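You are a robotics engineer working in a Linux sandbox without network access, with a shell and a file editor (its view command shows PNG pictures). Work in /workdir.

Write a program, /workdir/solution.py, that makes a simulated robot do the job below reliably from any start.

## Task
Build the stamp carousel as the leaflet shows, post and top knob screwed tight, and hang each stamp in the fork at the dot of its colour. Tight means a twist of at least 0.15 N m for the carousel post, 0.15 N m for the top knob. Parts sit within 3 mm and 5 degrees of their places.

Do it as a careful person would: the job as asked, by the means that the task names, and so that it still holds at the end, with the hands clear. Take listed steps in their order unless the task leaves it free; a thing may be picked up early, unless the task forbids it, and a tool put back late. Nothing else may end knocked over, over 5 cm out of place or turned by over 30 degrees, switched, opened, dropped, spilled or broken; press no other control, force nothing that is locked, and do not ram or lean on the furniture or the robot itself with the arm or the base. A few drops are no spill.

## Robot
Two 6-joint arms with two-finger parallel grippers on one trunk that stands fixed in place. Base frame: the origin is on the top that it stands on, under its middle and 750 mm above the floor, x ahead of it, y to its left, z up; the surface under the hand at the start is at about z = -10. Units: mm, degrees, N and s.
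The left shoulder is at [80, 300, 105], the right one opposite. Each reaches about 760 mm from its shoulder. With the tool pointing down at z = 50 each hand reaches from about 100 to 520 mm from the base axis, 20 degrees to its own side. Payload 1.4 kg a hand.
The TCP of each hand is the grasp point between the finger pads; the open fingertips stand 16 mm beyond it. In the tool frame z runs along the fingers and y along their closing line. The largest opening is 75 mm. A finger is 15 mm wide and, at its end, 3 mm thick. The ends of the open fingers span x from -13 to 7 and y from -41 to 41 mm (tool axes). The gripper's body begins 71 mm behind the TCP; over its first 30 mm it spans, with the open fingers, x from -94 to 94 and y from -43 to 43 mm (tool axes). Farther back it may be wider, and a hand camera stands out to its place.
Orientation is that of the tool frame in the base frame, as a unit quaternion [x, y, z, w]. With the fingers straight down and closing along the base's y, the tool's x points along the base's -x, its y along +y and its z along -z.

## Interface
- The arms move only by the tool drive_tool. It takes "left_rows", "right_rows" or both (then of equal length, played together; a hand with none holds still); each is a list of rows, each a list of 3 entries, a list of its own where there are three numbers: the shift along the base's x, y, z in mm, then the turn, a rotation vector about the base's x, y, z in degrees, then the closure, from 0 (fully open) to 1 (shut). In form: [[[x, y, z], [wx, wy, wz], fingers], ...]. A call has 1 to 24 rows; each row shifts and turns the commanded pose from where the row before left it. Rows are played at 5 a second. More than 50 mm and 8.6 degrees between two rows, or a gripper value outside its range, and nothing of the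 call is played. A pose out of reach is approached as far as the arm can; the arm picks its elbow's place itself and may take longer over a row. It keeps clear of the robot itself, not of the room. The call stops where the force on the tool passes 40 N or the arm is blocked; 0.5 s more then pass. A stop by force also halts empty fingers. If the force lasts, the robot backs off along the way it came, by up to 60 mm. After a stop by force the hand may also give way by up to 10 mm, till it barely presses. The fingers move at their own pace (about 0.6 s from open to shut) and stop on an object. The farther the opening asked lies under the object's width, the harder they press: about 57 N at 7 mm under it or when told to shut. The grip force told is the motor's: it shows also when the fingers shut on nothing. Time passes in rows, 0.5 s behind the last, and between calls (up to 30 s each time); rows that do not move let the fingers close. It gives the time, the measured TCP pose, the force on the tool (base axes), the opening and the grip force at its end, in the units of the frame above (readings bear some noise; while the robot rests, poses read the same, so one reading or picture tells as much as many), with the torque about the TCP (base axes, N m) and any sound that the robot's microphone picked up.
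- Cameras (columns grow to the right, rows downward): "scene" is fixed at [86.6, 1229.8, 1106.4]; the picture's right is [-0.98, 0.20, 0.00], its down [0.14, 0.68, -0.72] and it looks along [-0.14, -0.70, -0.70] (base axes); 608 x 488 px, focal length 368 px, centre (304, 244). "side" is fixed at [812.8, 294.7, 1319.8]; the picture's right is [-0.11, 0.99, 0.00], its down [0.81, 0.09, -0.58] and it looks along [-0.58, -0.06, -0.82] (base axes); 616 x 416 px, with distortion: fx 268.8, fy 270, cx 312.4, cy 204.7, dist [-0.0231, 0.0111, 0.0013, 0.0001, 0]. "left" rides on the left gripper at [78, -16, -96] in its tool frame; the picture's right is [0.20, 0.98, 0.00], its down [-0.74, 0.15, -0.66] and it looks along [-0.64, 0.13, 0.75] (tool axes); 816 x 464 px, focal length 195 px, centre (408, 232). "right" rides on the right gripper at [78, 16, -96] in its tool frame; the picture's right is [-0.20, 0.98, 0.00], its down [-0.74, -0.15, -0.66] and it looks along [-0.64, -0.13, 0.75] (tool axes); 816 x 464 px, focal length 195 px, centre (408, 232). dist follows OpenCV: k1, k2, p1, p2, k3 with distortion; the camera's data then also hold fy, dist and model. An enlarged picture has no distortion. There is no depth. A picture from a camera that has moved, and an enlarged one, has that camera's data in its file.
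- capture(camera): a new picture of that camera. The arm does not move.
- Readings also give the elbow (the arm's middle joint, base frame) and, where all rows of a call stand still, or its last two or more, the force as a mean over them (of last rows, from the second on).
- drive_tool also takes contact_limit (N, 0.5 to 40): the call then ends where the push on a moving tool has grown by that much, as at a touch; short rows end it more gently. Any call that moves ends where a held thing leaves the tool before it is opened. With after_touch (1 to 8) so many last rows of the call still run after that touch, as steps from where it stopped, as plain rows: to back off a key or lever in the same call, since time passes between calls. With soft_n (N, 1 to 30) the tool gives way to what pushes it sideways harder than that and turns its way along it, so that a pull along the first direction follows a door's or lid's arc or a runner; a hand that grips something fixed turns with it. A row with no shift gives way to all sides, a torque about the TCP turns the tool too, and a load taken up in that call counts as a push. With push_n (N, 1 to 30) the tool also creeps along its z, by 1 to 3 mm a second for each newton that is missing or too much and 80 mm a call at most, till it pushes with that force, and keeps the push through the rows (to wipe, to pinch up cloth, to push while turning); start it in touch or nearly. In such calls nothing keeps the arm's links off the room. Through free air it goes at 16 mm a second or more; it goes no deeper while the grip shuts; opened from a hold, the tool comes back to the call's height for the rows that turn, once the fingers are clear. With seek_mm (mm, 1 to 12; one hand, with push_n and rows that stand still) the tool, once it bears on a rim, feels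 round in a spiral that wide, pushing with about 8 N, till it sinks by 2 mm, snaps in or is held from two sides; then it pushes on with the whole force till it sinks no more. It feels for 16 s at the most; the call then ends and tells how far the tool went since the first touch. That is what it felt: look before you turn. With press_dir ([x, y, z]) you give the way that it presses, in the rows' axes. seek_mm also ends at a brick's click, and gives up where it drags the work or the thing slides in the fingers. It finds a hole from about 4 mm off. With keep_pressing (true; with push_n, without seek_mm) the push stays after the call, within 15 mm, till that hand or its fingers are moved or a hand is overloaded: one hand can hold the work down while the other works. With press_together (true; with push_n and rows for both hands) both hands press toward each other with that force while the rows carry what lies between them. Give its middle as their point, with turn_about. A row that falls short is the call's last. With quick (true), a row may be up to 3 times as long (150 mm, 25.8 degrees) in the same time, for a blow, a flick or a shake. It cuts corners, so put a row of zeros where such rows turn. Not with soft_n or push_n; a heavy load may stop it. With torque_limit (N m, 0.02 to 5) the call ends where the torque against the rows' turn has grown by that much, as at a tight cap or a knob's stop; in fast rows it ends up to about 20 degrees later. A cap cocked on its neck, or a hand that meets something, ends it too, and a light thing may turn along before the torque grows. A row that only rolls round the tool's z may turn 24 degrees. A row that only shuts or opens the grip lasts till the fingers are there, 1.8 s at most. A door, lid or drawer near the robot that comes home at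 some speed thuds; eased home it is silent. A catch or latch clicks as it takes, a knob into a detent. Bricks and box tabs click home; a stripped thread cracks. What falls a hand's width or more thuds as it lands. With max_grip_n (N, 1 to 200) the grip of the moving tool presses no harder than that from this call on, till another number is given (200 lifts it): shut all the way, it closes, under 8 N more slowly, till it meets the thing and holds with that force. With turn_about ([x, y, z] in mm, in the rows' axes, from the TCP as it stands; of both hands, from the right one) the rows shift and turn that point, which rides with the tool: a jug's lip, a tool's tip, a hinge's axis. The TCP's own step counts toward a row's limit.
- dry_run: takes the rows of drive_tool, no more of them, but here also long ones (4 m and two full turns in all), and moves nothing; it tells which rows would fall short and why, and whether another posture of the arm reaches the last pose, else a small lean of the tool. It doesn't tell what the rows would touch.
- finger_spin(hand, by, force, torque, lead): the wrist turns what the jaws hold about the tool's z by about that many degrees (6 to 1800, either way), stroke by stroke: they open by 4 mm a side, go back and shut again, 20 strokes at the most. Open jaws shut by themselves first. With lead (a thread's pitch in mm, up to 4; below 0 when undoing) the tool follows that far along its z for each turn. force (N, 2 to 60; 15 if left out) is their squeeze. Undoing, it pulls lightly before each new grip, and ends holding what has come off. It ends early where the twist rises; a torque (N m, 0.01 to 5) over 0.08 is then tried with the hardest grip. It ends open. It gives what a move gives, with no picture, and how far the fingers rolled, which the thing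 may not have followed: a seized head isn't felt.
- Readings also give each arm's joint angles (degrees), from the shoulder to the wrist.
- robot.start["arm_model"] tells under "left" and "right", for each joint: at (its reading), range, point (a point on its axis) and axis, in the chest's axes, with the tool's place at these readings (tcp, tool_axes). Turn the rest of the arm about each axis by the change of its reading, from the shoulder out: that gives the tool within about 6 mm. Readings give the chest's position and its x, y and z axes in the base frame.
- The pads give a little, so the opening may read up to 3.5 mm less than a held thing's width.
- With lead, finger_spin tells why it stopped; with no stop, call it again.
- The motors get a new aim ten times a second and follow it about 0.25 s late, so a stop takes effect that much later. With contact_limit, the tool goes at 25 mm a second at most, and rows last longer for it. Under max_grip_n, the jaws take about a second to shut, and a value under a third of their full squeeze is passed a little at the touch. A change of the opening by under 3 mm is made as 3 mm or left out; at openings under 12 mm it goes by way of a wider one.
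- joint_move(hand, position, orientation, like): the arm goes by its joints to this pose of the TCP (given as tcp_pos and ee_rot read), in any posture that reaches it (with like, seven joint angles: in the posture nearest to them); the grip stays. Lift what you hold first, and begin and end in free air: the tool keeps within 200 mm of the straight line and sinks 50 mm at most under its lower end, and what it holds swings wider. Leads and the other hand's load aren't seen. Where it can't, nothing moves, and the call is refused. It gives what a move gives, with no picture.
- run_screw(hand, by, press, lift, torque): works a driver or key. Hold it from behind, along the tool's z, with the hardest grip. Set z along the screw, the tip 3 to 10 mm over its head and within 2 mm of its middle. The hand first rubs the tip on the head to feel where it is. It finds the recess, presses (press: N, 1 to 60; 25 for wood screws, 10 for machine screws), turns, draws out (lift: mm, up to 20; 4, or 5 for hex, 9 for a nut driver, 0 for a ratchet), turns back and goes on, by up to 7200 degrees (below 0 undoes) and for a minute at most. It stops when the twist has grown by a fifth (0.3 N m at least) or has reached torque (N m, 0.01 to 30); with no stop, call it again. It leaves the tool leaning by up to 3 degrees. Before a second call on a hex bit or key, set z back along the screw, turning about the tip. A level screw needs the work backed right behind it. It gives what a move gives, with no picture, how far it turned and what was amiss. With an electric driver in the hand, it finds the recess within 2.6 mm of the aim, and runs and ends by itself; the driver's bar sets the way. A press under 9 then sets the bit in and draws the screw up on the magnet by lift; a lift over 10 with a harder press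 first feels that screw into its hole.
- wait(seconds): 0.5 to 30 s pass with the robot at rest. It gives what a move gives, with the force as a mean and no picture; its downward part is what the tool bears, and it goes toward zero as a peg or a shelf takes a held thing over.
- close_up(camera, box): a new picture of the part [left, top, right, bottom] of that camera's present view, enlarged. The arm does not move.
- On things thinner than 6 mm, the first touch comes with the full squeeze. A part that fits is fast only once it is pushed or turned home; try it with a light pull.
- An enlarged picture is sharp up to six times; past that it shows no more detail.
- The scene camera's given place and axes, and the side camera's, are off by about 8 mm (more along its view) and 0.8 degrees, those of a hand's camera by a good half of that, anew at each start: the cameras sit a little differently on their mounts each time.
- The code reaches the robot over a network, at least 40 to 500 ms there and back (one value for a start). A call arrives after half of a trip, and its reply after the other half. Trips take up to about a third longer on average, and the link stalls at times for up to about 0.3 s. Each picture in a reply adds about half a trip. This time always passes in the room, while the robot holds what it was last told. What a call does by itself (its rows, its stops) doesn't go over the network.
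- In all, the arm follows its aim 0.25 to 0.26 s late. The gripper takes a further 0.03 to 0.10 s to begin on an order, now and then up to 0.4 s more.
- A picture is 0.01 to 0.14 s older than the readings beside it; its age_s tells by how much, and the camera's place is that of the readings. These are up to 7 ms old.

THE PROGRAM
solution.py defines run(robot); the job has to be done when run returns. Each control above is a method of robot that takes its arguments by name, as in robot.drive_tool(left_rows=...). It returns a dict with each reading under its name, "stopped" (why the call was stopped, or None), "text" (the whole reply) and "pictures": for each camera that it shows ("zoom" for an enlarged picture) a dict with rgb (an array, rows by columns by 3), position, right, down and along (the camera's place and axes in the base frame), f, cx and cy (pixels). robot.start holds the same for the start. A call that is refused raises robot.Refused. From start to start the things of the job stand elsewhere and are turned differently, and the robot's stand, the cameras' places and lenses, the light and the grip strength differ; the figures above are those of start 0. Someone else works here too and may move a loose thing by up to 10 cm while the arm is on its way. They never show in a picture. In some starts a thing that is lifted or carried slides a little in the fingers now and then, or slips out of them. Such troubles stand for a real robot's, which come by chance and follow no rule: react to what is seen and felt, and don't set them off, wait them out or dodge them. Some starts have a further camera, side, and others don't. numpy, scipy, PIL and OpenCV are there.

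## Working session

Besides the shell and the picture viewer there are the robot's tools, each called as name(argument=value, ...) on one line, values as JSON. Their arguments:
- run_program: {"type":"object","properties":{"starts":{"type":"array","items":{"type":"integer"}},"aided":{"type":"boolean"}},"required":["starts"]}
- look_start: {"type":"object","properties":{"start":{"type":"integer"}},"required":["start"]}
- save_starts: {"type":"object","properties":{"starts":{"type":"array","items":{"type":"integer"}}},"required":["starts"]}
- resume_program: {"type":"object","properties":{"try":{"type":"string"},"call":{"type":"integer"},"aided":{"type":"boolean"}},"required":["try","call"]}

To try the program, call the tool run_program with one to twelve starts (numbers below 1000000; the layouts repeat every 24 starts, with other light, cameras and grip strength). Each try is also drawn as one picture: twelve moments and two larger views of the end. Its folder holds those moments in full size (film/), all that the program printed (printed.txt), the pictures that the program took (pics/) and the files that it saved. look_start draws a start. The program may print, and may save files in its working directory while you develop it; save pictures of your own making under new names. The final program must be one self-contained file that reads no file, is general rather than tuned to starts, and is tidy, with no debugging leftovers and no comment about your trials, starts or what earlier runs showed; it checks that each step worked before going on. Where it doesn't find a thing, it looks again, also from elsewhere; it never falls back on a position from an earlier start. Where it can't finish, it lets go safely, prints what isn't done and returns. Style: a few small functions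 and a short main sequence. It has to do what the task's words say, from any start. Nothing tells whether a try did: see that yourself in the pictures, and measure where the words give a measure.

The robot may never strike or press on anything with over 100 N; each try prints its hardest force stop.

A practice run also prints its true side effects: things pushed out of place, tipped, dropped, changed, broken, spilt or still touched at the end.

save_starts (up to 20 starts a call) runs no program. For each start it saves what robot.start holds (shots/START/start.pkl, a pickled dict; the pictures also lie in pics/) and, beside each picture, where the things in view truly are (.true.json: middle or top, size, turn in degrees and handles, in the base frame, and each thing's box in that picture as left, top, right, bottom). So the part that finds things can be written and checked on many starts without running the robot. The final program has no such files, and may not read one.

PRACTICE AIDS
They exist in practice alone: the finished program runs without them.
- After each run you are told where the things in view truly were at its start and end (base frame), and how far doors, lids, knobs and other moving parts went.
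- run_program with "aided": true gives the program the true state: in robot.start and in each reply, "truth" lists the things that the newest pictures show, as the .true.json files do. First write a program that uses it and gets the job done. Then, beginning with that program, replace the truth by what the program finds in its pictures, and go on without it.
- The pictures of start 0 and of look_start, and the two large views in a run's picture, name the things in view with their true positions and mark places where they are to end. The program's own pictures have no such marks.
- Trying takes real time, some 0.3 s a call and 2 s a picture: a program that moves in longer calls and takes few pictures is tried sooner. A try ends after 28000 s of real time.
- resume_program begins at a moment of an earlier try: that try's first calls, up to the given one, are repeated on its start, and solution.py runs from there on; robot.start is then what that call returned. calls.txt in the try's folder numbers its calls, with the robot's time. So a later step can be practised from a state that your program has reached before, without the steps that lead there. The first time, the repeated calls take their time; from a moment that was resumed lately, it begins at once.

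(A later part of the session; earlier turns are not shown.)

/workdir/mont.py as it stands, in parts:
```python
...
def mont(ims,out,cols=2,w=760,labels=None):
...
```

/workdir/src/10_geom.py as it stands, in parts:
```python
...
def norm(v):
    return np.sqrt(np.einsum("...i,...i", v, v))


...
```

run_program(starts=[240,241,242,243,244,245,246,247,248,249,251,252], aided=false)

```text
start 240: the program ran to its end; ended at 2102 s after 731 calls; force stops 0; side effects: none; picture: runs/035_start240/film.png
truly, at the start (base frame, mm): carousel foot middle [300.0, 230.0, 14.0], turned -134.0 degrees; brass collar middle [396.0, 276.0, 5.0], turned 67.0 degrees; red urgent stamp middle [132.0, -27.0, 35.0], turned -108.0 degrees; blue copy stamp middle [209.0, 176.0, 30.0], turned 16.0 degrees; green paid stamp middle [147.0, -95.0, 11.0], turned 121.0 degrees; yellow draft stamp middle [145.0, 152.0, 38.0], turned -140.0 degrees; purple filed stamp middle [126.0, 57.0, 38.0], turned -140.0 degrees; white sent stamp middle [284.0, 25.0, 38.0], turned -124.0 degrees; orange void stamp middle [73.0, 77.0, 38.0], turned -80.0 degrees; black checked stamp middle [280.0, 99.0, 30.0], turned -71.0 degrees; stamp wheel middle [558.0, 337.0, 17.0], turned -140.0 degrees; nylon spacer middle [423.0, 578.0, 5.0], turned -167.0 degrees; carousel post middle [517.0, 150.0, 8.0], turned 77.0 degrees; top knob middle [455.0, 474.0, 12.0], turned 128.0 degrees; carousel parts board middle [527.0, 346.0, 9.0], turned -140.0 degrees; brown postal box front bottom flap middle [319.0, 390.0, -153.0], turned to 0.0 degrees (shut 90.0, open 0.0)
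truly, at the end (base frame, mm): carousel foot middle [299.0, 230.0, 14.0], turned -135.0 degrees; brass collar middle [299.0, 230.0, 73.0], turned 60.0 degrees; red urgent stamp middle [284.0, 297.0, 71.0], turned -166.0 degrees; blue copy stamp middle [241.0, 266.0, 71.0], turned -123.0 degrees; green paid stamp middle [231.0, 215.0, 71.0], turned -78.0 degrees; yellow draft stamp middle [263.0, 172.0, 71.0], turned -32.0 degrees; purple filed stamp middle [314.0, 164.0, 71.0], turned 14.0 degrees; white sent stamp middle [356.0, 194.0, 71.0], turned 58.0 degrees; orange void stamp middle [365.0, 245.0, 71.0], turned 106.0 degrees; black checked stamp middle [335.0, 287.0, 71.0], turned 149.0 degrees; stamp wheel middle [299.0, 230.0, 88.0], turned -167.0 degrees; nylon spacer middle [299.0, 230.0, 103.0], turned 145.0 degrees; carousel post middle [299.0, 230.0, 67.0], turned 26.0 degrees; top knob middle [299.0, 230.0, 121.0], turned 96.0 degrees; carousel parts board middle [527.0, 346.0, 9.0], turned -140.0 degrees; carousel leaflet middle [522.0, -26.0, 132.0], turned -140.0 degrees
truly, parts that move: brown postal box front bottom flap turns from 90 (shut) to 0 (open) degrees: 0 at the start, 0 to 0 on the way, 0 at the end
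The carousel is built and all stamps hang.

start 241: the program ran to its end; ended at 2454 s after 873 calls; force stops 0; side effects: none; picture: runs/035_start241/film.png
truly, at the start (base frame, mm): carousel foot middle [357.0, -140.0, 11.0], turned -115.0 degrees; brass collar middle [341.0, 1.0, 11.0], turned -71.0 degrees; red urgent stamp middle [336.0, -393.0, 35.0], turned -90.0 degrees; blue copy stamp middle [325.0, -250.0, 27.0], turned -171.0 degrees; green paid stamp middle [396.0, -393.0, 35.0], turned -90.0 degrees; yellow draft stamp middle [216.0, -316.0, 35.0], turned -90.0 degrees; purple filed stamp middle [276.0, -393.0, 35.0], turned -90.0 degrees; white sent stamp middle [410.0, -262.0, 27.0], turned -18.0 degrees; orange void stamp middle [226.0, -454.0, 27.0], turned -13.0 degrees; black checked stamp middle [347.0, -342.0, 35.0], turned 19.0 degrees; stamp wheel middle [344.0, 118.0, 15.0], turned -90.0 degrees; nylon spacer middle [70.0, 120.0, 2.0], turned -112.0 degrees; carousel post middle [470.0, 61.0, 9.0], turned -21.0 degrees; top knob middle [122.0, 187.0, 10.0], turned -3.0 degrees; stamp board middle [306.0, -355.0, 1.0], turned -90.0 degrees; carousel parts board middle [318.0, 100.0, 7.0], turned -90.0 degrees
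truly, at the end (base frame, mm): carousel foot middle [357.0, -140.0, 11.0], turned -116.0 degrees; red urgent stamp middle [298.0, -105.0, 68.0], turned -121.0 degrees; blue copy stamp middle [291.0, -157.0, 68.0], turned -75.0 degrees; green paid stamp middle [322.0, -198.0, 68.0], turned -31.0 degrees; yellow draft stamp middle [374.0, -206.0, 68.0], turned 15.0 degrees; purple filed stamp middle [415.0, -175.0, 68.0], turned 59.0 degrees; white sent stamp middle [422.0, -124.0, 68.0], turned 104.0 degrees; orange void stamp middle [392.0, -82.0, 68.0], turned 149.0 degrees; black checked stamp middle [341.0, -75.0, 68.0], turned -168.0 degrees; stamp wheel middle [357.0, -140.0, 86.0], turned -121.0 degrees; nylon spacer middle [357.0, -140.0, 100.0], turned 175.0 degrees; carousel post middle [357.0, -140.0, 64.0], turned 48.0 degrees; top knob middle [357.0, -140.0, 118.0], turned -128.0 degrees; stamp board middle [306.0, -355.0, 1.0], turned -90.0 degrees; carousel parts board middle [317.0, 101.0, 7.0], turned -90.0 degrees; carousel leaflet middle [597.0, -146.0, 130.0], turned -90.0 degrees
Setback with the knob: the knob does not go down
The carousel is built and all stamps hang.

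start 242: the program ran to its end; ended at 2227 s after 795 calls; force stops 0; side effects: none; picture: runs/035_start242/film.png
truly, at the start (base frame, mm): carousel foot middle [408.0, -111.0, 4.0], turned 75.0 degrees; brass collar middle [408.0, -2.0, -4.0], turned 70.0 degrees; red urgent stamp middle [402.0, -340.0, 28.0], turned -86.0 degrees; blue copy stamp middle [346.0, -268.0, 28.0], turned -112.0 degrees; green paid stamp middle [462.0, -336.0, 28.0], turned -86.0 degrees; yellow draft stamp middle [277.0, -272.0, 28.0], turned -86.0 degrees; purple filed stamp middle [386.0, -414.0, 2.0], turned 46.0 degrees; white sent stamp middle [457.0, -260.0, 28.0], turned -86.0 degrees; orange void stamp middle [174.0, -396.0, 20.0], turned -151.0 degrees; black checked stamp middle [397.0, -264.0, 28.0], turned -86.0 degrees; stamp wheel middle [374.0, 170.0, 8.0], turned -86.0 degrees; nylon spacer middle [77.0, 155.0, -5.0], turned -94.0 degrees; carousel post middle [507.0, 32.0, -1.0], turned -20.0 degrees; top knob middle [167.0, 253.0, 3.0], turned 65.0 degrees; stamp board middle [369.0, -304.0, -6.0], turned -86.0 degrees; carousel parts board middle [349.0, 151.0, 0.0], turned -86.0 degrees
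truly, at the end (base frame, mm): carousel foot middle [407.0, -111.0, 4.0], turned 74.0 degrees; red urgent stamp middle [339.0, -97.0, 61.0], turned -102.0 degrees; blue copy stamp middle [350.0, -149.0, 61.0], turned -56.0 degrees; green paid stamp middle [393.0, -177.0, 61.0], turned -11.0 degrees; yellow draft stamp middle [444.0, -168.0, 61.0], turned 34.0 degrees; purple filed stamp middle [472.0, -124.0, 61.0], turned 79.0 degrees; white sent stamp middle [463.0, -73.0, 61.0], turned 123.0 degrees; orange void stamp middle [419.0, -45.0, 61.0], turned 168.0 degrees; black checked stamp middle [369.0, -54.0, 61.0], turned -147.0 degrees; stamp wheel middle [407.0, -111.0, 79.0], turned -101.0 degrees; nylon spacer middle [407.0, -111.0, 93.0], turned -32.0 degrees; carousel post middle [407.0, -111.0, 57.0], turned -18.0 degrees; top knob middle [407.0, -111.0, 111.0], turned -12.0 degrees; stamp board middle [369.0, -304.0, -6.0], turned -86.0 degrees; carousel parts board middle [349.0, 151.0, 0.0], turned -86.0 degrees; carousel leaflet middle [643.0, -50.0, 123.0], turned -87.0 degrees
truly, parts that move: desktop drawer slides from 0 (shut) to 200 (open) mm: 200 at the start, 200 to 200 on the way, 200 at the end
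The carousel is built and all stamps hang.

start 243: the program ran to its end; ended at 1895 s after 687 calls; force stops 0; side effects: none; picture: runs/035_start243/film.png
truly, at the start (base frame, mm): carousel foot middle [395.0, 155.0, 12.0], turned 43.0 degrees; brass collar middle [455.0, 247.0, 3.0], turned -110.0 degrees; red urgent stamp middle [237.0, -94.0, 36.0], turned -125.0 degrees; green paid stamp middle [285.0, -130.0, 36.0], turned -107.0 degrees; white sent stamp middle [330.0, -64.0, 36.0], turned -55.0 degrees; black checked stamp middle [290.0, 13.0, 36.0], turned 57.0 degrees; stamp wheel middle [624.0, 292.0, 15.0], turned -134.0 degrees; nylon spacer middle [447.0, 499.0, 2.0], turned -162.0 degrees; carousel post middle [611.0, 154.0, 56.0], turned -134.0 degrees; top knob middle [403.0, 554.0, 10.0], turned -179.0 degrees; carousel parts board middle [593.0, 297.0, 7.0], turned -134.0 degrees; stamp board middle [251.0, -17.0, 2.0], turned -132.0 degrees; carousel leaflet middle [604.0, -57.0, 130.0], turned -134.0 degrees; network board middle [411.0, -295.0, -258.0], turned -134.0 degrees
truly, at the end (base frame, mm): carousel foot middle [395.0, 156.0, 12.0], turned 41.0 degrees; brass collar middle [395.0, 156.0, 71.0], turned -160.0 degrees; red urgent stamp middle [386.0, 223.0, 69.0], turned -172.0 degrees; blue copy stamp middle [341.0, 197.0, 69.0], turned -127.0 degrees; green paid stamp middle [326.0, 148.0, 69.0], turned -83.0 degrees; yellow draft stamp middle [353.0, 103.0, 69.0], turned -38.0 degrees; purple filed stamp middle [403.0, 88.0, 69.0], turned 8.0 degrees; white sent stamp middle [448.0, 115.0, 69.0], turned 53.0 degrees; orange void stamp middle [461.0, 165.0, 69.0], turned 98.0 degrees; black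 checked stamp middle [435.0, 210.0, 69.0], turned 143.0 degrees; stamp wheel middle [395.0, 156.0, 86.0], turned -173.0 degrees; nylon spacer middle [395.0, 157.0, 100.0], turned 124.0 degrees; carousel post middle [395.0, 156.0, 64.0], turned -135.0 degrees; top knob middle [395.0, 156.0, 119.0], turned 133.0 degrees; stamp board middle [251.0, -17.0, 2.0], turned -132.0 degrees; carousel parts board middle [593.0, 298.0, 7.0], turned -134.0 degrees
The carousel is built and all stamps hang.

start 244: the program ran to its end; ended at 2271 s after 821 calls; force stops 0; side effects: none; picture: runs/035_start244/film.png
truly, at the start (base frame, mm): carousel foot middle [323.0, -141.0, 12.0], turned -111.0 degrees; brass collar middle [352.0, -17.0, 12.0], turned -43.0 degrees; red urgent stamp middle [351.0, -418.0, 36.0], turned -72.0 degrees; blue copy stamp middle [302.0, -331.0, 36.0], turned -92.0 degrees; green paid stamp middle [405.0, -420.0, 36.0], turned 67.0 degrees; yellow draft stamp middle [242.0, -329.0, 36.0], turned -92.0 degrees; purple filed stamp middle [300.0, -407.0, 36.0], turned -92.0 degrees; white sent stamp middle [422.0, -335.0, 36.0], turned -92.0 degrees; orange void stamp middle [170.0, -461.0, 28.0], turned 97.0 degrees; black checked stamp middle [323.0, -257.0, 28.0], turned 149.0 degrees; stamp wheel middle [384.0, 102.0, 16.0], turned -92.0 degrees; carousel post middle [466.0, -9.0, 57.0], turned -92.0 degrees; stamp board middle [331.0, -370.0, 2.0], turned -92.0 degrees; carousel parts board middle [357.0, 85.0, 8.0], turned -92.0 degrees; carousel leaflet middle [617.0, -182.0, 131.0], turned -91.0 degrees
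truly, at the end (base frame, mm): carousel foot middle [322.0, -141.0, 12.0], turned -111.0 degrees; red urgent stamp middle [261.0, -113.0, 69.0], turned -114.0 degrees; blue copy stamp middle [258.0, -165.0, 69.0], turned -71.0 degrees; green paid stamp middle [293.0, -202.0, 69.0], turned -24.0 degrees; yellow draft stamp middle [345.0, -206.0, 69.0], turned 20.0 degrees; purple filed stamp middle [383.0, -170.0, 69.0], turned 66.0 degrees; white sent stamp middle [386.0, -119.0, 69.0], turned 109.0 degrees; orange void stamp middle [351.0, -81.0, 69.0], turned 155.0 degrees; black checked stamp middle [299.0, -78.0, 69.0], turned -160.0 degrees; stamp wheel middle [322.0, -141.0, 87.0], turned -115.0 degrees; nylon spacer middle [322.0, -141.0, 101.0], turned -96.0 degrees; carousel post middle [322.0, -141.0, 65.0], turned -88.0 degrees; top knob middle [322.0, -141.0, 119.0], turned -81.0 degrees; stamp board middle [331.0, -370.0, 2.0], turned -92.0 degrees; carousel parts board middle [358.0, 83.0, 8.0], turned -92.0 degrees; carousel leaflet middle [617.0, -182.0, 131.0], turned -91.0 degrees
truly, parts that move: desktop drawer slides from 0 (shut) to 200 (open) mm: 200 at the start, 200 to 200 on the way, 200 at the end
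Setback with the spacer: the spacer is not where it was
The carousel is built and all stamps hang.

start 245: the program ran to its end; ended at 1738 s after 681 calls; force stops 0; side effects: none; picture: runs/035_start245/film.png
truly, at the start (base frame, mm): carousel foot middle [332.0, -119.0, 6.0], turned -91.0 degrees; brass collar middle [275.0, -26.0, -3.0], turned -122.0 degrees; red urgent stamp middle [377.0, -373.0, 30.0], turned -87.0 degrees; blue copy stamp middle [272.0, -225.0, 22.0], turned -114.0 degrees; green paid stamp middle [449.0, -401.0, 30.0], turned 67.0 degrees; yellow draft stamp middle [254.0, -302.0, 30.0], turned -87.0 degrees; purple filed stamp middle [325.0, -409.0, 30.0], turned 174.0 degrees; white sent stamp middle [412.0, -222.0, 22.0], turned -66.0 degrees; orange void stamp middle [149.0, -443.0, 22.0], turned -152.0 degrees; black checked stamp middle [333.0, -225.0, 22.0], turned 22.0 degrees; stamp wheel middle [360.0, 138.0, 9.0], turned -87.0 degrees; nylon spacer middle [212.0, 122.0, 4.0], turned -30.0 degrees; carousel post middle [451.0, 34.0, 50.0], turned -87.0 degrees; top knob middle [236.0, 177.0, 12.0], turned 74.0 degrees; stamp board middle [345.0, -336.0, -4.0], turned -87.0 degrees; carousel parts board middle [335.0, 119.0, 1.0], turned -87.0 degrees
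truly, at the end (base frame, mm): carousel foot middle [332.0, -120.0, 6.0], turned -91.0 degrees; brass collar middle [332.0, -119.0, 65.0], turned -136.0 degrees; red urgent stamp middle [281.0, -73.0, 63.0], turned -133.0 degrees; blue copy stamp middle [265.0, -121.0, 63.0], turned -88.0 degrees; green paid stamp middle [285.0, -169.0, 63.0], turned -42.0 degrees; yellow draft stamp middle [334.0, -189.0, 63.0], turned 2.0 degrees; purple filed stamp middle [381.0, -166.0, 63.0], turned 46.0 degrees; white sent stamp middle [399.0, -118.0, 63.0], turned 92.0 degrees; orange void stamp middle [379.0, -70.0, 63.0], turned 136.0 degrees; black checked stamp middle [330.0, -53.0, 63.0], turned -178.0 degrees; stamp wheel middle [332.0, -120.0, 80.0], turned -133.0 degrees; nylon spacer middle [332.0, -120.0, 94.0], turned -94.0 degrees; carousel post middle [332.0, -120.0, 58.0], turned -103.0 degrees; top knob middle [332.0, -120.0, 113.0], turned 37.0 degrees; stamp board middle [345.0, -336.0, -4.0], turned -87.0 degrees; carousel parts board middle [335.0, 119.0, 1.0], turned -87.0 degrees
The carousel is built and all stamps hang.

start 246: the program ran to its end; ended at 2058 s after 786 calls; force stops 0; side effects: none; picture: runs/035_start246/film.png
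truly, at the start (base frame, mm): carousel foot middle [381.0, -17.0, 13.0], turned 46.0 degrees; brass collar middle [431.0, 128.0, 9.0], turned 5.0 degrees; red urgent stamp middle [351.0, -245.0, 37.0], turned -94.0 degrees; blue copy stamp middle [297.0, -164.0, 37.0], turned -94.0 degrees; green paid stamp middle [429.0, -240.0, 37.0], turned 102.0 degrees; yellow draft stamp middle [237.0, -160.0, 37.0], turned -94.0 degrees; purple filed stamp middle [301.0, -277.0, 37.0], turned -173.0 degrees; white sent stamp middle [439.0, -182.0, 37.0], turned 97.0 degrees; black checked stamp middle [344.0, -172.0, 37.0], turned 120.0 degrees; stamp wheel middle [407.0, 271.0, 16.0], turned -97.0 degrees; carousel post middle [479.0, 154.0, 58.0], turned -97.0 degrees; top knob middle [161.0, 383.0, 11.0], turned -51.0 degrees; carousel parts board middle [379.0, 256.0, 8.0], turned -97.0 degrees; stamp board middle [324.0, -204.0, 3.0], turned -94.0 degrees; carousel leaflet middle [625.0, -48.0, 131.0], turned -95.0 degrees
truly, at the end (base frame, mm): carousel foot middle [379.0, -17.0, 13.0], turned 44.0 degrees; brass collar middle [379.0, -17.0, 72.0], turned 31.0 degrees; red urgent stamp middle [319.0, 16.0, 70.0], turned -118.0 degrees; blue copy stamp middle [312.0, -36.0, 70.0], turned -75.0 degrees; green paid stamp middle [346.0, -77.0, 70.0], turned -30.0 degrees; yellow draft stamp middle [397.0, -82.0, 70.0], turned 17.0 degrees; purple filed stamp middle [438.0, -49.0, 70.0], turned 60.0 degrees; white sent stamp middle [444.0, 1.0, 70.0], turned 106.0 degrees; orange void stamp middle [412.0, 42.0, 70.0], turned 151.0 degrees; black checked stamp middle [361.0, 49.0, 70.0], turned -164.0 degrees; stamp wheel middle [379.0, -17.0, 87.0], turned -119.0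 degrees; nylon spacer middle [379.0, -17.0, 102.0], turned 163.0 degrees; carousel post middle [379.0, -17.0, 66.0], turned -130.0 degrees; top knob middle [379.0, -17.0, 120.0], turned -53.0 degrees; carousel parts board middle [379.0, 256.0, 8.0], turned -97.0 degrees; stamp board middle [324.0, -205.0, 3.0], turned -94.0 degrees
Setback with the white stamp: the white stamp does not sit right
Setback with the purple stamp: the purple stamp does not sit right
The carousel is built and all stamps hang.

start 247: the program ran to its end; ended at 1782 s after 692 calls; force stops 0; side effects: none; picture: runs/035_start247/film.png
truly, at the start (base frame, mm): carousel foot middle [370.0, 164.0, 11.0], turned 63.0 degrees; brass collar middle [445.0, 259.0, 11.0], turned -120.0 degrees; red urgent stamp middle [179.0, -6.0, 35.0], turned -139.0 degrees; blue copy stamp middle [196.0, 89.0, 35.0], turned -139.0 degrees; green paid stamp middle [230.0, -58.0, 35.0], turned -175.0 degrees; yellow draft stamp middle [157.0, 134.0, 35.0], turned -139.0 degrees; purple filed stamp middle [151.0, 33.0, 35.0], turned -54.0 degrees; white sent stamp middle [273.0, -26.0, 35.0], turned -25.0 degrees; orange void stamp middle [55.0, 89.0, 35.0], turned 176.0 degrees; black checked stamp middle [302.0, 61.0, 27.0], turned 124.0 degrees; stamp wheel middle [573.0, 310.0, 15.0], turned -136.0 degrees; nylon spacer middle [471.0, 500.0, 2.0], turned 70.0 degrees; carousel post middle [556.0, 173.0, 56.0], turned -136.0 degrees; top knob middle [532.0, 480.0, 18.0], turned 32.0 degrees; carousel parts board middle [542.0, 316.0, 7.0], turned -136.0 degrees; carousel leaflet middle [537.0, -37.0, 130.0], turned -139.0 degrees
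truly, at the end (base frame, mm): carousel foot middle [370.0, 164.0, 11.0], turned 63.0 degrees; brass collar middle [370.0, 164.0, 71.0], turned -139.0 degrees; red urgent stamp middle [351.0, 229.0, 68.0], turned -164.0 degrees; blue copy stamp middle [310.0, 199.0, 68.0], turned -119.0 degrees; green paid stamp middle [303.0, 146.0, 68.0], turned -75.0 degrees; yellow draft stamp middle [335.0, 106.0, 68.0], turned -30.0 degrees; purple filed stamp middle [386.0, 99.0, 68.0], turned 16.0 degrees; white sent stamp middle [427.0, 130.0, 68.0], turned 61.0 degrees; orange void stamp middle [434.0, 183.0, 68.0], turned 103.0 degrees; black checked stamp middle [404.0, 223.0, 68.0], turned 148.0 degrees; stamp wheel middle [369.0, 164.0, 86.0], turned -165.0 degrees; nylon spacer middle [369.0, 164.0, 100.0], turned 25.0 degrees; carousel post middle [370.0, 164.0, 64.0], turned -135.0 degrees; top knob middle [370.0, 164.0, 118.0], turned -59.0 degrees; carousel parts board middle [543.0, 316.0, 7.0], turned -136.0 degrees; carousel leaflet middle [537.0, -37.0, 130.0], turned -139.0 degrees
Setback with the collar: the collar is not where it was
The carousel is built and all stamps hang.

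start 248: the program ran to its end; ended at 1730 s after 614 calls; force stops 0; side effects: none; picture: runs/035_start248/film.png
truly, at the start (base frame, mm): carousel foot middle [319.0, 211.0, 7.0], turned 168.0 degrees; brass collar middle [357.0, 369.0, 6.0], turned -133.0 degrees; red urgent stamp middle [154.0, -22.0, 31.0], turned -48.0 degrees; blue copy stamp middle [202.0, 151.0, 23.0], turned 128.0 degrees; green paid stamp middle [213.0, -60.0, 31.0], turned -133.0 degrees; yellow draft stamp middle [132.0, 118.0, 31.0], turned -133.0 degrees; purple filed stamp middle [125.0, 22.0, 31.0], turned -133.0 degrees; white sent stamp middle [297.0, 66.0, 23.0], turned -89.0 degrees; orange void stamp middle [-21.0, 129.0, 23.0], turned -21.0 degrees; black checked stamp middle [197.0, 11.0, 31.0], turned 63.0 degrees; stamp wheel middle [520.0, 353.0, 10.0], turned -133.0 degrees; nylon spacer middle [439.0, 479.0, 6.0], turned 13.0 degrees; carousel post middle [510.0, 215.0, 52.0], turned -133.0 degrees; top knob middle [397.0, 525.0, 5.0], turned -160.0 degrees; carousel parts board middle [488.0, 357.0, 2.0], turned -133.0 degrees; carousel leaflet middle [514.0, -16.0, 125.0], turned -130.0 degrees
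truly, at the end (base frame, mm): carousel foot middle [319.0, 211.0, 7.0], turned 168.0 degrees; brass collar middle [319.0, 211.0, 66.0], turned -168.0 degrees; red urgent stamp middle [284.0, 271.0, 64.0], turned -150.0 degrees; blue copy stamp middle [253.0, 229.0, 64.0], turned -104.0 degrees; green paid stamp middle [259.0, 178.0, 64.0], turned -60.0 degrees; yellow draft stamp middle [301.0, 146.0, 64.0], turned -14.0 degrees; purple filed stamp middle [352.0, 153.0, 64.0], turned 31.0 degrees; white sent stamp middle [384.0, 194.0, 64.0], turned 75.0 degrees; orange void stamp middle [377.0, 246.0, 64.0], turned 119.0 degrees; black checked stamp middle [336.0, 276.0, 64.0], turned 164.0 degrees; stamp wheel middle [319.0, 211.0, 81.0], turned -150.0 degrees; nylon spacer middle [319.0, 211.0, 96.0], turned -36.0 degrees; carousel post middle [319.0, 211.0, 60.0], turned -132.0 degrees; top knob middle [319.0, 211.0, 114.0], turned 154.0 degrees; carousel parts board middle [488.0, 358.0, 2.0], turned -133.0 degrees; carousel leaflet middle [514.0, -16.0, 125.0], turned -130.0 degrees
The carousel is built and all stamps hang.

start 249: the program ran to its end; ended at 1900 s after 693 calls; force stops 0; side effects: none; picture: runs/035_start249/film.png
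truly, at the start (base frame, mm): carousel foot middle [393.0, 160.0, 6.0], turned -148.0 degrees; brass collar middle [506.0, 178.0, -2.0], turned 87.0 degrees; red urgent stamp middle [204.0, -50.0, 30.0], turned 143.0 degrees; blue copy stamp middle [301.0, 112.0, 22.0], turned 152.0 degrees; green paid stamp middle [271.0, -105.0, 30.0], turned 58.0 degrees; yellow draft stamp middle [222.0, 97.0, 30.0], turned -141.0 degrees; purple filed stamp middle [183.0, 12.0, 30.0], turned 26.0 degrees; white sent stamp middle [337.0, 61.0, 22.0], turned 120.0 degrees; orange void stamp middle [54.0, 145.0, 22.0], turned 4.0 degrees; black checked stamp middle [250.0, 38.0, 30.0], turned -176.0 degrees; stamp wheel middle [653.0, 278.0, 10.0], turned -138.0 degrees; nylon spacer middle [548.0, 497.0, -3.0], turned 13.0 degrees; carousel post middle [574.0, 121.0, 1.0], turned 48.0 degrees; top knob middle [596.0, 417.0, 13.0], turned -136.0 degrees; carousel parts board middle [622.0, 285.0, 2.0], turned -138.0 degrees; stamp board middle [250.0, 4.0, -4.0], turned -141.0 degrees
truly, at the end (base frame, mm): carousel foot middle [392.0, 159.0, 6.0], turned -149.0 degrees; brass collar middle [392.0, 159.0, 66.0], turned 83.0 degrees; red urgent stamp middle [360.0, 220.0, 63.0], turned -153.0 degrees; blue copy stamp middle [326.0, 180.0, 63.0], turned -107.0 degrees; green paid stamp middle [332.0, 129.0, 63.0], turned -61.0 degrees; yellow draft stamp middle [370.0, 94.0, 63.0], turned -16.0 degrees; purple filed stamp middle [423.0, 100.0, 63.0], turned 29.0 degrees; white sent stamp middle [456.0, 139.0, 63.0], turned 72.0 degrees; orange void stamp middle [451.0, 191.0, 63.0], turned 117.0 degrees; black checked stamp middle [411.0, 224.0, 63.0], turned 161.0 degrees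; stamp wheel middle [391.0, 159.0, 81.0], turned -153.0 degrees; nylon spacer middle [391.0, 159.0, 95.0], turned -21.0 degrees; carousel post middle [392.0, 159.0, 59.0], turned 136.0 degrees; top knob middle [392.0, 159.0, 113.0], turned -169.0 degrees; stamp board middle [250.0, 4.0, -4.0], turned -141.0 degrees; carousel leaflet middle [596.0, -87.0, 125.0], turned -141.0 degrees
The carousel is built and all stamps hang.

start 251: the program ran to its end; ended at 1946 s after 719 calls; force stops 0; side effects: none; picture: runs/035_start251/film.png
truly, at the start (base frame, mm): carousel foot middle [369.0, 111.0, 8.0], turned 88.0 degrees; brass collar middle [515.0, 137.0, 7.0], turned 25.0 degrees; red urgent stamp middle [161.0, -73.0, 32.0], turned 130.0 degrees; blue copy stamp middle [221.0, 51.0, 32.0], turned 107.0 degrees; purple filed stamp middle [120.0, -29.0, 32.0], turned 94.0 degrees; white sent stamp middle [256.0, -63.0, 32.0], turned -14.0 degrees; orange void stamp middle [31.0, 127.0, 24.0], turned -17.0 degrees; black checked stamp middle [238.0, -9.0, 32.0], turned -141.0 degrees; stamp wheel middle [581.0, 258.0, 11.0], turned -141.0 degrees; nylon spacer middle [499.0, 491.0, -1.0], turned 52.0 degrees; carousel post middle [566.0, 53.0, 3.0], turned 130.0 degrees; top knob middle [498.0, 376.0, 14.0], turned 102.0 degrees; carousel parts board middle [551.0, 267.0, 3.0], turned -141.0 degrees; carousel leaflet middle [546.0, -98.0, 127.0], turned -142.0 degrees; stamp board middle [189.0, -9.0, -2.0], turned -141.0 degrees; desktop drawer middle [381.0, 303.0, -279.0], slid to 200.0 (shut 0.0, open 200.0)
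truly, at the end (base frame, mm): carousel foot middle [369.0, 112.0, 8.0], turned 87.0 degrees; brass collar middle [369.0, 112.0, 68.0], turned 12.0 degrees; red urgent stamp middle [341.0, 175.0, 65.0], turned -157.0 degrees; blue copy stamp middle [305.0, 137.0, 65.0], turned -112.0 degrees; green paid stamp middle [306.0, 86.0, 65.0], turned -67.0 degrees; yellow draft stamp middle [343.0, 48.0, 65.0], turned -21.0 degrees; purple filed stamp middle [394.0, 50.0, 65.0], turned 23.0 degrees; white sent stamp middle [431.0, 88.0, 65.0], turned 68.0 degrees; orange void stamp middle [430.0, 139.0, 65.0], turned 113.0 degrees; black checked stamp middle [393.0, 175.0, 65.0], turned 157.0 degrees; stamp wheel middle [368.0, 112.0, 83.0], turned -157.0 degrees; nylon spacer middle [369.0, 112.0, 97.0], turned 0.0 degrees; carousel post middle [369.0, 112.0, 61.0], turned 77.0 degrees; top knob middle [369.0, 112.0, 115.0], turned 55.0 degrees; carousel parts board middle [551.0, 267.0, 3.0], turned -141.0 degrees; carousel leaflet middle [546.0, -99.0, 127.0], turned -142.0 degrees
truly, parts that move: desktop drawer slides from 0 (shut) to 200 (open) mm: 200 at the start, 200 to 200 on the way, 200 at the end
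The carousel is built and all stamps hang.

start 252: the program ran to its end; ended at 1926 s after 663 calls; force stops 0; side effects: none; picture: runs/035_start252/film.png
truly, at the start (base frame, mm): carousel foot middle [373.0, 113.0, 5.0], turned -59.0 degrees; brass collar middle [418.0, 327.0, 5.0], turned -147.0 degrees; red urgent stamp middle [174.0, -28.0, 29.0], turned -141.0 degrees; green paid stamp middle [212.0, -74.0, 29.0], turned -141.0 degrees; yellow draft stamp middle [157.0, 113.0, 29.0], turned -141.0 degrees; purple filed stamp middle [136.0, 18.0, 29.0], turned -141.0 degrees; white sent stamp middle [338.0, 14.0, 2.0], turned 144.0 degrees; orange void stamp middle [-4.0, 96.0, 21.0], turned 158.0 degrees; black checked stamp middle [210.0, 15.0, 29.0], turned 53.0 degrees; stamp wheel middle [572.0, 270.0, 9.0], turned -147.0 degrees; nylon spacer middle [498.0, 380.0, 4.0], turned -147.0 degrees; carousel post middle [528.0, 139.0, 50.0], turned -147.0 degrees; top knob middle [449.0, 462.0, 4.0], turned 171.0 degrees; carousel parts board middle [542.0, 282.0, 1.0], turned -147.0 degrees; carousel leaflet middle [539.0, -63.0, 124.0], turned -141.0 degrees; stamp board middle [184.0, 19.0, -5.0], turned -141.0 degrees
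truly, at the end (base frame, mm): carousel foot middle [373.0, 115.0, 5.0], turned -61.0 degrees; brass collar middle [372.0, 115.0, 65.0], turned 170.0 degrees; red urgent stamp middle [377.0, 184.0, 63.0], turned 176.0 degrees; blue copy stamp middle [329.0, 166.0, 63.0], turned -139.0 degrees; green paid stamp middle [305.0, 121.0, 63.0], turned -94.0 degrees; yellow draft stamp middle [320.0, 71.0, 62.0], turned -49.0 degrees; purple filed stamp middle [368.0, 48.0, 62.0], turned -5.0 degrees; white sent stamp middle [415.0, 64.0, 62.0], turned 40.0 degrees; orange void stamp middle [440.0, 110.0, 63.0], turned 86.0 degrees; black checked stamp middle [423.0, 159.0, 63.0], turned 130.0 degrees; stamp wheel middle [372.0, 115.0, 80.0], turned 176.0 degrees; nylon spacer middle [372.0, 115.0, 94.0], turned 173.0 degrees; carousel post middle [373.0, 115.0, 58.0], turned -164.0 degrees; top knob middle [373.0, 115.0, 113.0], turned 122.0 degrees; carousel parts board middle [542.0, 283.0, 1.0], turned -147.0 degrees; carousel leaflet middle [539.0, -63.0, 124.0], turned -141.0 degrees
The carousel is built and all stamps hang.
```

```bash
cd /workdir && cat src/*.py | cmp - solution.py && echo "solution == src" && md5sum solution.py && ls -d runs/035_* && ls runs/035_start246 && ls runs/035_start246/film | head -20 && ls runs/035_start246/pics | wc -l && sed -n 1,6p runs/035_start246/calls.txt | cut -c1-300 && for d in runs/035_*; do echo $d $(cat $d/printed.txt | tr '\n' '|'); done
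```

```text
solution == src
872ea0f22a9739511117d736da7de706  solution.py
runs/035_start240
runs/035_start241
runs/035_start242
runs/035_start243
runs/035_start244
runs/035_start245
runs/035_start246
runs/035_start247
runs/035_start248
runs/035_start249
runs/035_start251
runs/035_start252
calls.txt
film
film.png
pics
printed.txt
solution.py
00_0s.png
01_51s.png
02_94s.png
03_187s.png
04_309s.png
05_483s.png
06_675s.png
07_936s.png
08_1161s.png
09_1433s.png
10_1675s.png
11_2058s.png
482
1 1.1 s wait
2 2.0 s joint_move
3 4.2 s drive_tool
4 4.3 s capture
5 4.6 s close_up
6 5.0 s close_up
runs/035_start240 The carousel is built and all stamps hang.|
runs/035_start241 Setback with the knob: the knob does not go down|The carousel is built and all stamps hang.|
runs/035_start242 The carousel is built and all stamps hang.|
runs/035_start243 The carousel is built and all stamps hang.|
runs/035_start244 Setback with the spacer: the spacer is not where it was|The carousel is built and all stamps hang.|
runs/035_start245 The carousel is built and all stamps hang.|
runs/035_start246 Setback with the white stamp: the white stamp does not sit right|Setback with the purple stamp: the purple stamp does not sit right|The carousel is built and all stamps hang.|
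runs/035_start247 Setback with the collar: the collar is not where it was|The carousel is built and all stamps hang.|
runs/035_start248 The carousel is built and all stamps hang.|
runs/035_start249 The carousel is built and all stamps hang.|
runs/035_start251 The carousel is built and all stamps hang.|
runs/035_start252 The carousel is built and all stamps hang.|
```

View /workdir/runs/035_start246/film.png

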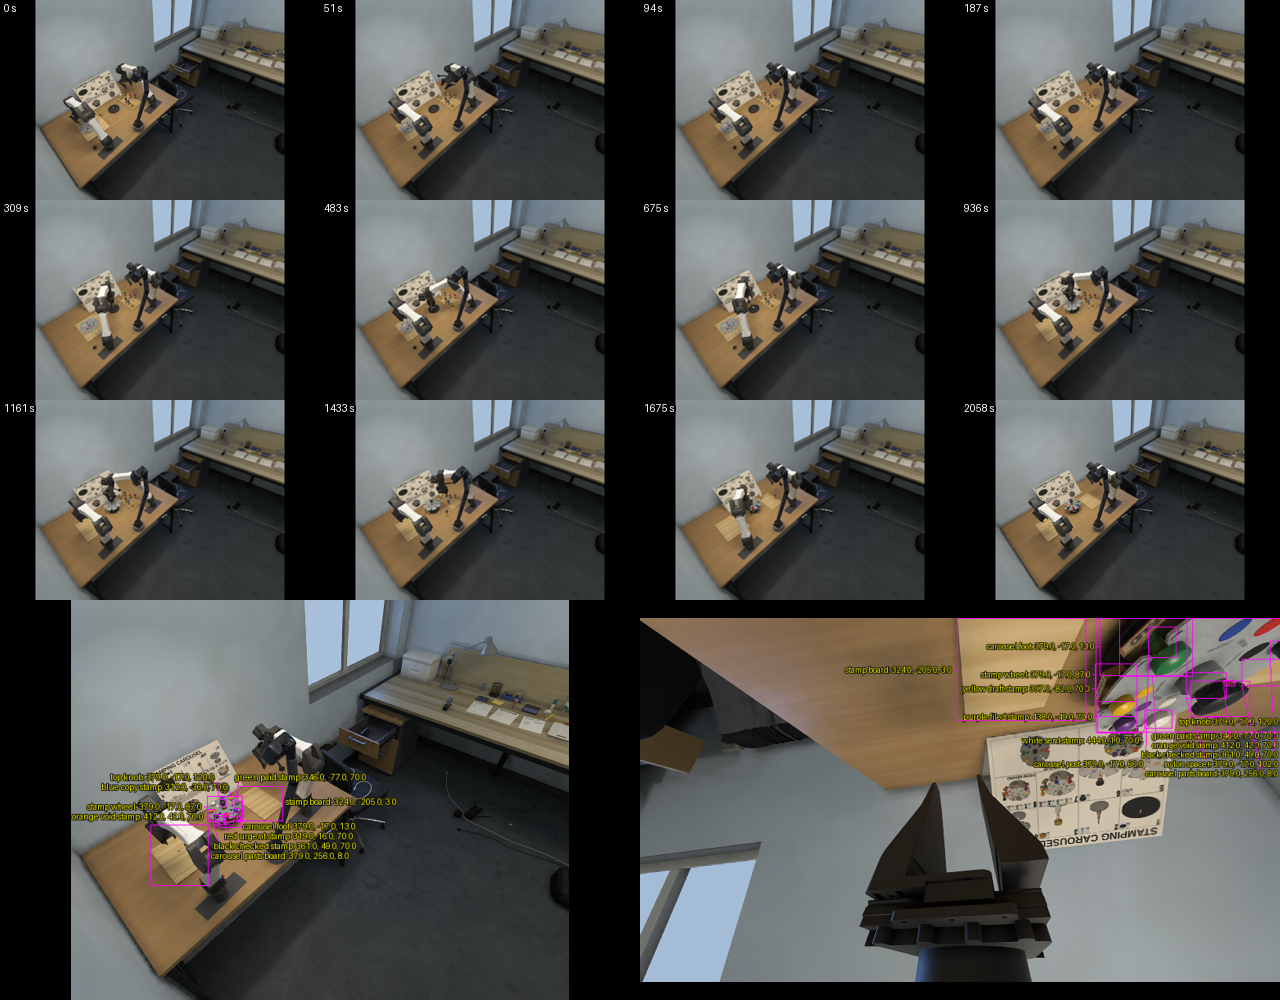

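```bash
cd /workdir && cat > dev/end35.txt <<'E'
240 foot 299 230 14 -135 collar 299 230 73 60 stamps 284 297 71 -166 241 266 71 -123 231 215 71 -78 263 172 71 -32 314 164 71 14 356 194 71 58 365 245 71 106 335 287 71 149 wheel 299 230 88 -167 spacer 299 230 103 145 post 299 230 67 26 knob 299 230 121 96
241 foot 357 -140 11 -116 stamps 298 -105 68 -121 291 -157 68 -75 322 -198 68 -31 374 -206 68 15 415 -175 68 59 422 -124 68 104 392 -82 68 149 341 -75 68 -168 wheel 357 -140 86 -121 spacer 357 -140 100 175 post 357 -140 64 48 knob 357 -140 118 -128
242 foot 407 -111 4 74 stamps 339 -97 61 -102 350 -149 61 -56 393 -177 61 -11 444 -168 61 34 472 -124 61 79 463 -73 61 123 419 -45 61 168 369 -54 61 -147 wheel 407 -111 79 -101 spacer 407 -111 93 -32 post 407 -111 57 -18 knob 407 -111 111 -12
243 foot 395 156 12 41 collar 395 156 71 -160 stamps 386 223 69 -172 341 197 69 -127 326 148 69 -83 353 103 69 -38 403 88 69 8 448 115 69 53 461 165 69 98 435 210 69 143 wheel 395 156 86 -173 spacer 395 157 100 124 post 395 156 64 -135 knob 395 156 119 133
244 foot 322 -141 12 -111 stamps 261 -113 69 -114 258 -165 69 -71 293 -202 69 -24 345 -206 69 20 383 -170 69 66 386 -119 69 109 351 -81 69 155 299 -78 69 -160 wheel 322 -141 87 -115 spacer 322 -141 101 -96 post 322 -141 65 -88 knob 322 -141 119 -81
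245 foot 332 -120 6 -91 collar 332 -119 65 -136 stamps 281 -73 63 -133 265 -121 63 -88 285 -169 63 -42 334 -189 63 2 381 -166 63 46 399 -118 63 92 379 -70 63 136 330 -53 63 -178 wheel 332 -120 80 -133 spacer 332 -120 94 -94 post 332 -120 58 -103 knob 332 -120 113 37
246 foot 379 -17 13 44 collar 379 -17 72 31 stamps 319 16 70 -118 312 -36 70 -75 346 -77 70 -30 397 -82 70 17 438 -49 70 60 444 1 70 106 412 42 70 151 361 49 70 -164 wheel 379 -17 87 -119 spacer 379 -17 102 163 post 379 -17 66 -130 knob 379 -17 120 -53
247 foot 370 164 11 63 collar 370 164 71 -139 stamps 351 229 68 -164 310 199 68 -119 303 146 68 -75 335 106 68 -30 386 99 68 16 427 130 68 61 434 183 68 103 404 223 68 148 wheel 369 164 86 -165 spacer 369 164 100 25 post 370 164 64 -135 knob 370 164 118 -59
248 foot 319 211 7 168 collar 319 211 66 -168 stamps 284 271 64 -150 253 229 64 -104 259 178 64 -60 301 146 64 -14 352 153 64 31 384 194 64 75 377 246 64 119 336 276 64 164 wheel 319 211 81 -150 spacer 319 211 96 -36 post 319 211 60 -132 knob 319 211 114 154
249 foot 392 159 6 -149 collar 392 159 66 83 stamps 360 220 63 -153 326 180 63 -107 332 129 63 -61 370 94 63 -16 423 100 63 29 456 139 63 72 451 191 63 117 411 224 63 161 wheel 391 159 81 -153 spacer 391 159 95 -21 post 392 159 59 136 knob 392 159 113 -169
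251 foot 369 112 8 87 collar 369 112 68 12 stamps 341 175 65 -157 305 137 65 -112 306 86 65 -67 343 48 65 -21 394 50 65 23 431 88 65 68 430 139 65 113 393 175 65 157 wheel 368 112 83 -157 spacer 369 112 97 0 post 369 112 61 77 knob 369 112 115 55
252 foot 373 115 5 -61 collar 372 115 65 170 stamps 377 184 63 176 329 166 63 -139 305 121 63 -94 320 71 62 -49 368 48 62 -5 415 64 62 40 440 110 63 86 423 159 63 130 wheel 372 115 80 176 spacer 372 115 94 173 post 373 115 58 -164 knob 373 115 113 122
E
cat > dev/ends.py <<'E'
import sys,re,numpy as np
wrap=lambda a:(a+180)%360-180
for l in open(sys.argv[1]):
    s=l.split()[0];P={k:np.array(v.split(),float) for k,v in re.findall(r'([a-z]+)([-\d ]+)',l)}
    f,w=P['foot'],P['wheel'];S=P['stamps'].reshape(8,4);a=np.radians(w[3]-90+45*np.arange(8))
    seat=np.c_[w[0]+68*np.cos(a),w[1]+68*np.sin(a),np.full(8,f[2]+57)]
    H=dict(post=52.7,collar=59.5,wheel=74.5,spacer=88.7,knob=107)
    print(s,f"stamps: worst {np.linalg.norm(S[:,:3]-seat,axis=1).max():.1f} mm, {abs(wrap(S[:,3]-w[3]-45*np.arange(8))).max():.0f} deg;",
      f"stack: worst {max(np.linalg.norm(P[k][:3]-f[:3]-(0,0,h)) for k,h in H.items() if k in P):.1f} mm;",'collar not in view' if 'collar' not in P else '',
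      f"post-foot {wrap(P['post'][3]-f[3]):.0f} knob-post {wrap(P['knob'][3]-P['post'][3]):.0f}")
E
python3 dev/ends.py dev/end35.txt; cat v.sh; cat mont.py; ls runs/035_start246/pics | tail -24 | tr '\n' ' '
```

```text
240 stamps: worst 1.8 mm, 3 deg; stack: worst 0.5 mm;  post-foot 161 knob-post 70
241 stamps: worst 1.1 mm, 2 deg; stack: worst 0.5 mm; collar not in view post-foot 164 knob-post -176
242 stamps: worst 1.8 mm, 1 deg; stack: worst 0.5 mm; collar not in view post-foot -92 knob-post 6
243 stamps: worst 1.9 mm, 1 deg; stack: worst 1.2 mm;  post-foot -176 knob-post -92
244 stamps: worst 1.6 mm, 1 deg; stack: worst 0.5 mm; collar not in view post-foot 23 knob-post 7
245 stamps: worst 1.7 mm, 1 deg; stack: worst 1.1 mm;  post-foot -12 knob-post 140
246 stamps: worst 1.7 mm, 1 deg; stack: worst 0.5 mm;  post-foot -174 knob-post 77
247 stamps: worst 1.6 mm, 2 deg; stack: worst 1.1 mm;  post-foot 162 knob-post 76
248 stamps: worst 1.5 mm, 1 deg; stack: worst 0.5 mm;  post-foot 60 knob-post -74
249 stamps: worst 1.9 mm, 2 deg; stack: worst 1.1 mm;  post-foot -75 knob-post 55
251 stamps: worst 1.5 mm, 1 deg; stack: worst 1.1 mm;  post-foot -10 knob-post -22
252 stamps: worst 1.9 mm, 1 deg; stack: worst 1.1 mm;  post-foot -103 knob-post -74
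#!/bin/bash
# v.sh cols width RUN k k k [RUN k k ...]
c=$1; w=$2; shift 2; f=()
for a in "$@"; do if [[ $a == *start* ]]; then r=$a; else f+=(/workdir/runs/$r/fits/$(printf %03d $a)[ab]_*); fi; done
python3 /workdir/mont.py /tmp/m.png $c $w "${f[@]}"
import sys,cv2,numpy as np
def mont(ims,out,cols=2,w=760,labels=None):
    r=[]
    for i,im in enumerate(ims):
        if isinstance(im,str): lab=im.split('/')[-1]; im=cv2.imread(im)
        else: lab=labels[i] if labels else str(i)
        s=w/max(im.shape[1],im.shape[0]*1.0); im=cv2.resize(im,None,fx=s,fy=s,interpolation=cv2.INTER_AREA if s<1 else cv2.INTER_CUBIC)
        cv2.putText(im,lab,(3,14),0,0.45,(0,255,255),1); r.append(im)
    rows=[]
    for i in range(0,len(r),cols):
        h=max(x.shape[0] for x in r[i:i+cols]); row=np.zeros((h,w*cols+2,3),np.uint8)
        for j,x in enumerate(r[i:i+cols]): row[:x.shape[0],j*w:j*w+x.shape[1]]=x
        rows.append(row)
    cv2.imwrite(out,np.vstack(rows))
if __name__=='__main__':
    mont(sys.argv[4:],sys.argv[1],int(sys.argv[2]),int(sys.argv[3]))
837_zoom.json 837_zoom.png 838_zoom.json 838_zoom.png 839_zoom.json 839_zoom.png 841_zoom.json 841_zoom.png 842_zoom.json 842_zoom.png 843_zoom.json 843_zoom.png 844_zoom.json 844_zoom.png 845_zoom.json 845_zoom.png 846_zoom.json 846_zoom.png 847_zoom.json 847_zoom.png 848_zoom.json 848_zoom.png 849_zoom.json 849_zoom.png 
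```

```bash
cd /workdir/dev && python3 m2.py 034 2>&1 | cut -c1-220; cat m3.py
```

```text
034_start28
034_start29 | post tw 0.28 rel [ 3. 10.] d 7.0 foot 0.0 | knob tw 0.78 d 0.0 post -6.0 foot 0.0
034_start31 | post tw 0.29 rel [163. 162.] d -1.0 foot 0.0 | knob tw 0.63 d 1.0 post 0.0 foot -1.0
034_start32 | post tw 0.33 rel [59. 59.] d 0.0 foot 0.0 | knob tw 0.67 d 0.0 post 0.0 foot 0.0
034_start36 | post tw 0.26 rel [-103. -103.] d 0.0 foot 0.0 | knob tw 0.37 d 0.0 post -1.0 foot 0.0
034_start37 | post tw 0.28 rel [-6. -4.] d 2.0 foot -1.0 | knob tw 0.51 d 2.0 post -1.0 foot 0.0
034_start42 | post tw 0.29 rel [-18. -18.] d 0.0 foot 0.0 | knob tw 0.66 d 0.0 post -1.0 foot 0.0
034_start43 | post tw 0.30 rel [147. 146.] d -1.0 foot 0.0 | knob tw 0.36 d 1.0 post 0.0 foot 0.0
034_start47 | post tw 0.24 rel [-9.  0.] d 9.0 foot 0.0 | knob tw 0.55 d 1.0 post -8.0 foot 0.0
034_start49 | post tw 0.28 rel [-159. -158.] d 1.0 foot -1.0 | knob tw 0.43 d 0.0 post -1.0 foot 0.0
034_start52 | post tw 0.30 rel [21. 20.] d -1.0 foot 0.0 | knob tw 0.52 d 1.0 post -1.0 foot 0.0
from off import *
for d in sorted(sum([glob.glob('/workdir/runs/'+a+'*/drives.pkl') for a in sys.argv[1:]],[])):
    run=d.split('/')[-2];D=loadall(d);s='';last=0
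    for x in D:
        if x['by'][-2:]==['through','follow'] and x['by'][-3] in('screw','tighten') and (x['gap']<17 or 25<x['gap']<29.6):
            if x['n']>last+30: s+='\n'+run[4:]+(' post' if x['gap']<17 else ' knob')
            last=x['n'];s+=f" {100*x['T'][2]:.0f}" if x['by'][-3]=='tighten' else f" ({100*x['T'][2]:.0f})"
    print(s,end='')
```

```bash
cd /workdir && for s in 241 244 246 247; do echo "== $s"; python3 - $s <<'E'
import sys,glob,os
s=sys.argv[1];d=f'runs/035_start{s}'
C=[l.split() for l in open(d+'/calls.txt')];cp=[c for c in C if c[3] in('capture','close_up')]
P=sorted(glob.glob(d+'/pics/*.png'),key=lambda p:int(os.path.basename(p).split('_')[0]));P=[p for p in P if not os.path.basename(p).startswith('000')]
print(len(cp),len(P))
print(' '.join(f"{os.path.basename(p)[:-4]}@{c[0]}/{float(c[1]):.0f}s" for p,c in zip(P,cp) if 'zoom' not in p and float(c[1])>200))
E
done; cat runs/035_start246/pics/849_zoom.json | tr -d ' \n' | cut -c1-500
```

```text
== 241
247 247
489_right@434/1318s 504_left@448/1340s 507_right@451/1347s 510_left@454/1354s 513_right@457/1361s 515_right@459/1364s 517_right@461/1370s 520_left@464/1375s 522_left@466/1379s 524_left@468/1384s 527_right@471/1390s 529_right@473/1393s 531_right@475/1397s 534_left@478/1403s 537_left@480/1408s 539_left@482/1413s 541_left@484/1418s 543_left@486/1422s 546_right@489/1428s 548_right@491/1433s 550_right@493/1438s 552_right@495/1443s 554_right@497/1448s
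== 244
231 231
417_right@366/1067s 432_left@380/1088s 435_left@383/1096s 438_left@386/1104s 441_right@389/1112s 443_right@391/1115s 445_right@393/1120s 448_left@396/1126s 450_left@398/1130s 453_left@400/1136s 456_right@403/1142s 458_right@405/1146s 460_right@407/1149s 463_left@410/1155s 465_left@412/1160s 467_left@414/1165s 469_left@416/1170s 471_left@418/1175s 474_right@421/1180s 476_right@423/1185s 478_right@425/1190s 480_right@427/1195s 483_right@429/1200s
== 246
238 238
746_right@683/1860s 827_right@763/2042s
== 247
204 204
216_left@183/470s 220_left@187/476s 234_left@200/493s 236_left@202/497s 238_left@204/500s 240_left@206/503s 242_left@208/507s 245_left@210/511s 247_left@212/514s 249_left@214/519s 252_left@217/526s 254_left@219/530s 256_left@221/533s 258_left@223/536s 261_left@225/539s 263_left@227/544s 265_left@229/548s 267_left@231/553s 269_left@233/557s
{"position":[220.9,-86.2,308.6],"right":[-0.3701,0.9253,0.083],"down":[0.3745,0.0669,0.9248],"along":[0.8501,0.3734,-0.3713],"f":964.6,"cx":168.6,"cy":735.5,"age_s":0.031}
```

```bash
cd /workdir && cat > pv.py <<'E'
"""pv.py cols width RUN:a-b[,c-d] ... -> /tmp/m.png from the program's own pictures"""
import sys,glob,os,cv2,numpy as np
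from mont import mont
ims,labs=[],[]
for spec in sys.argv[3:]:
    run,rs=spec.split(':');P={int(os.path.basename(p).split('_')[0]):p for p in glob.glob(f'/workdir/runs/{run}/pics/*.png')}
    for r in rs.split(','):
        a,b=(list(map(int,r.split('-')))*2)[:2]
        for k in sorted(P):
            if a<=k<=b: ims.append((255*(cv2.imread(P[k])/255)**.7).astype(np.uint8));labs.append(f"{run.split('start')[1]}:{k}")
mont(ims,'/tmp/m.png',int(sys.argv[1]),int(sys.argv[2]),labs);print(len(ims))
E
python3 pv.py 5 300 035_start241:405-502
```

```text
18
```

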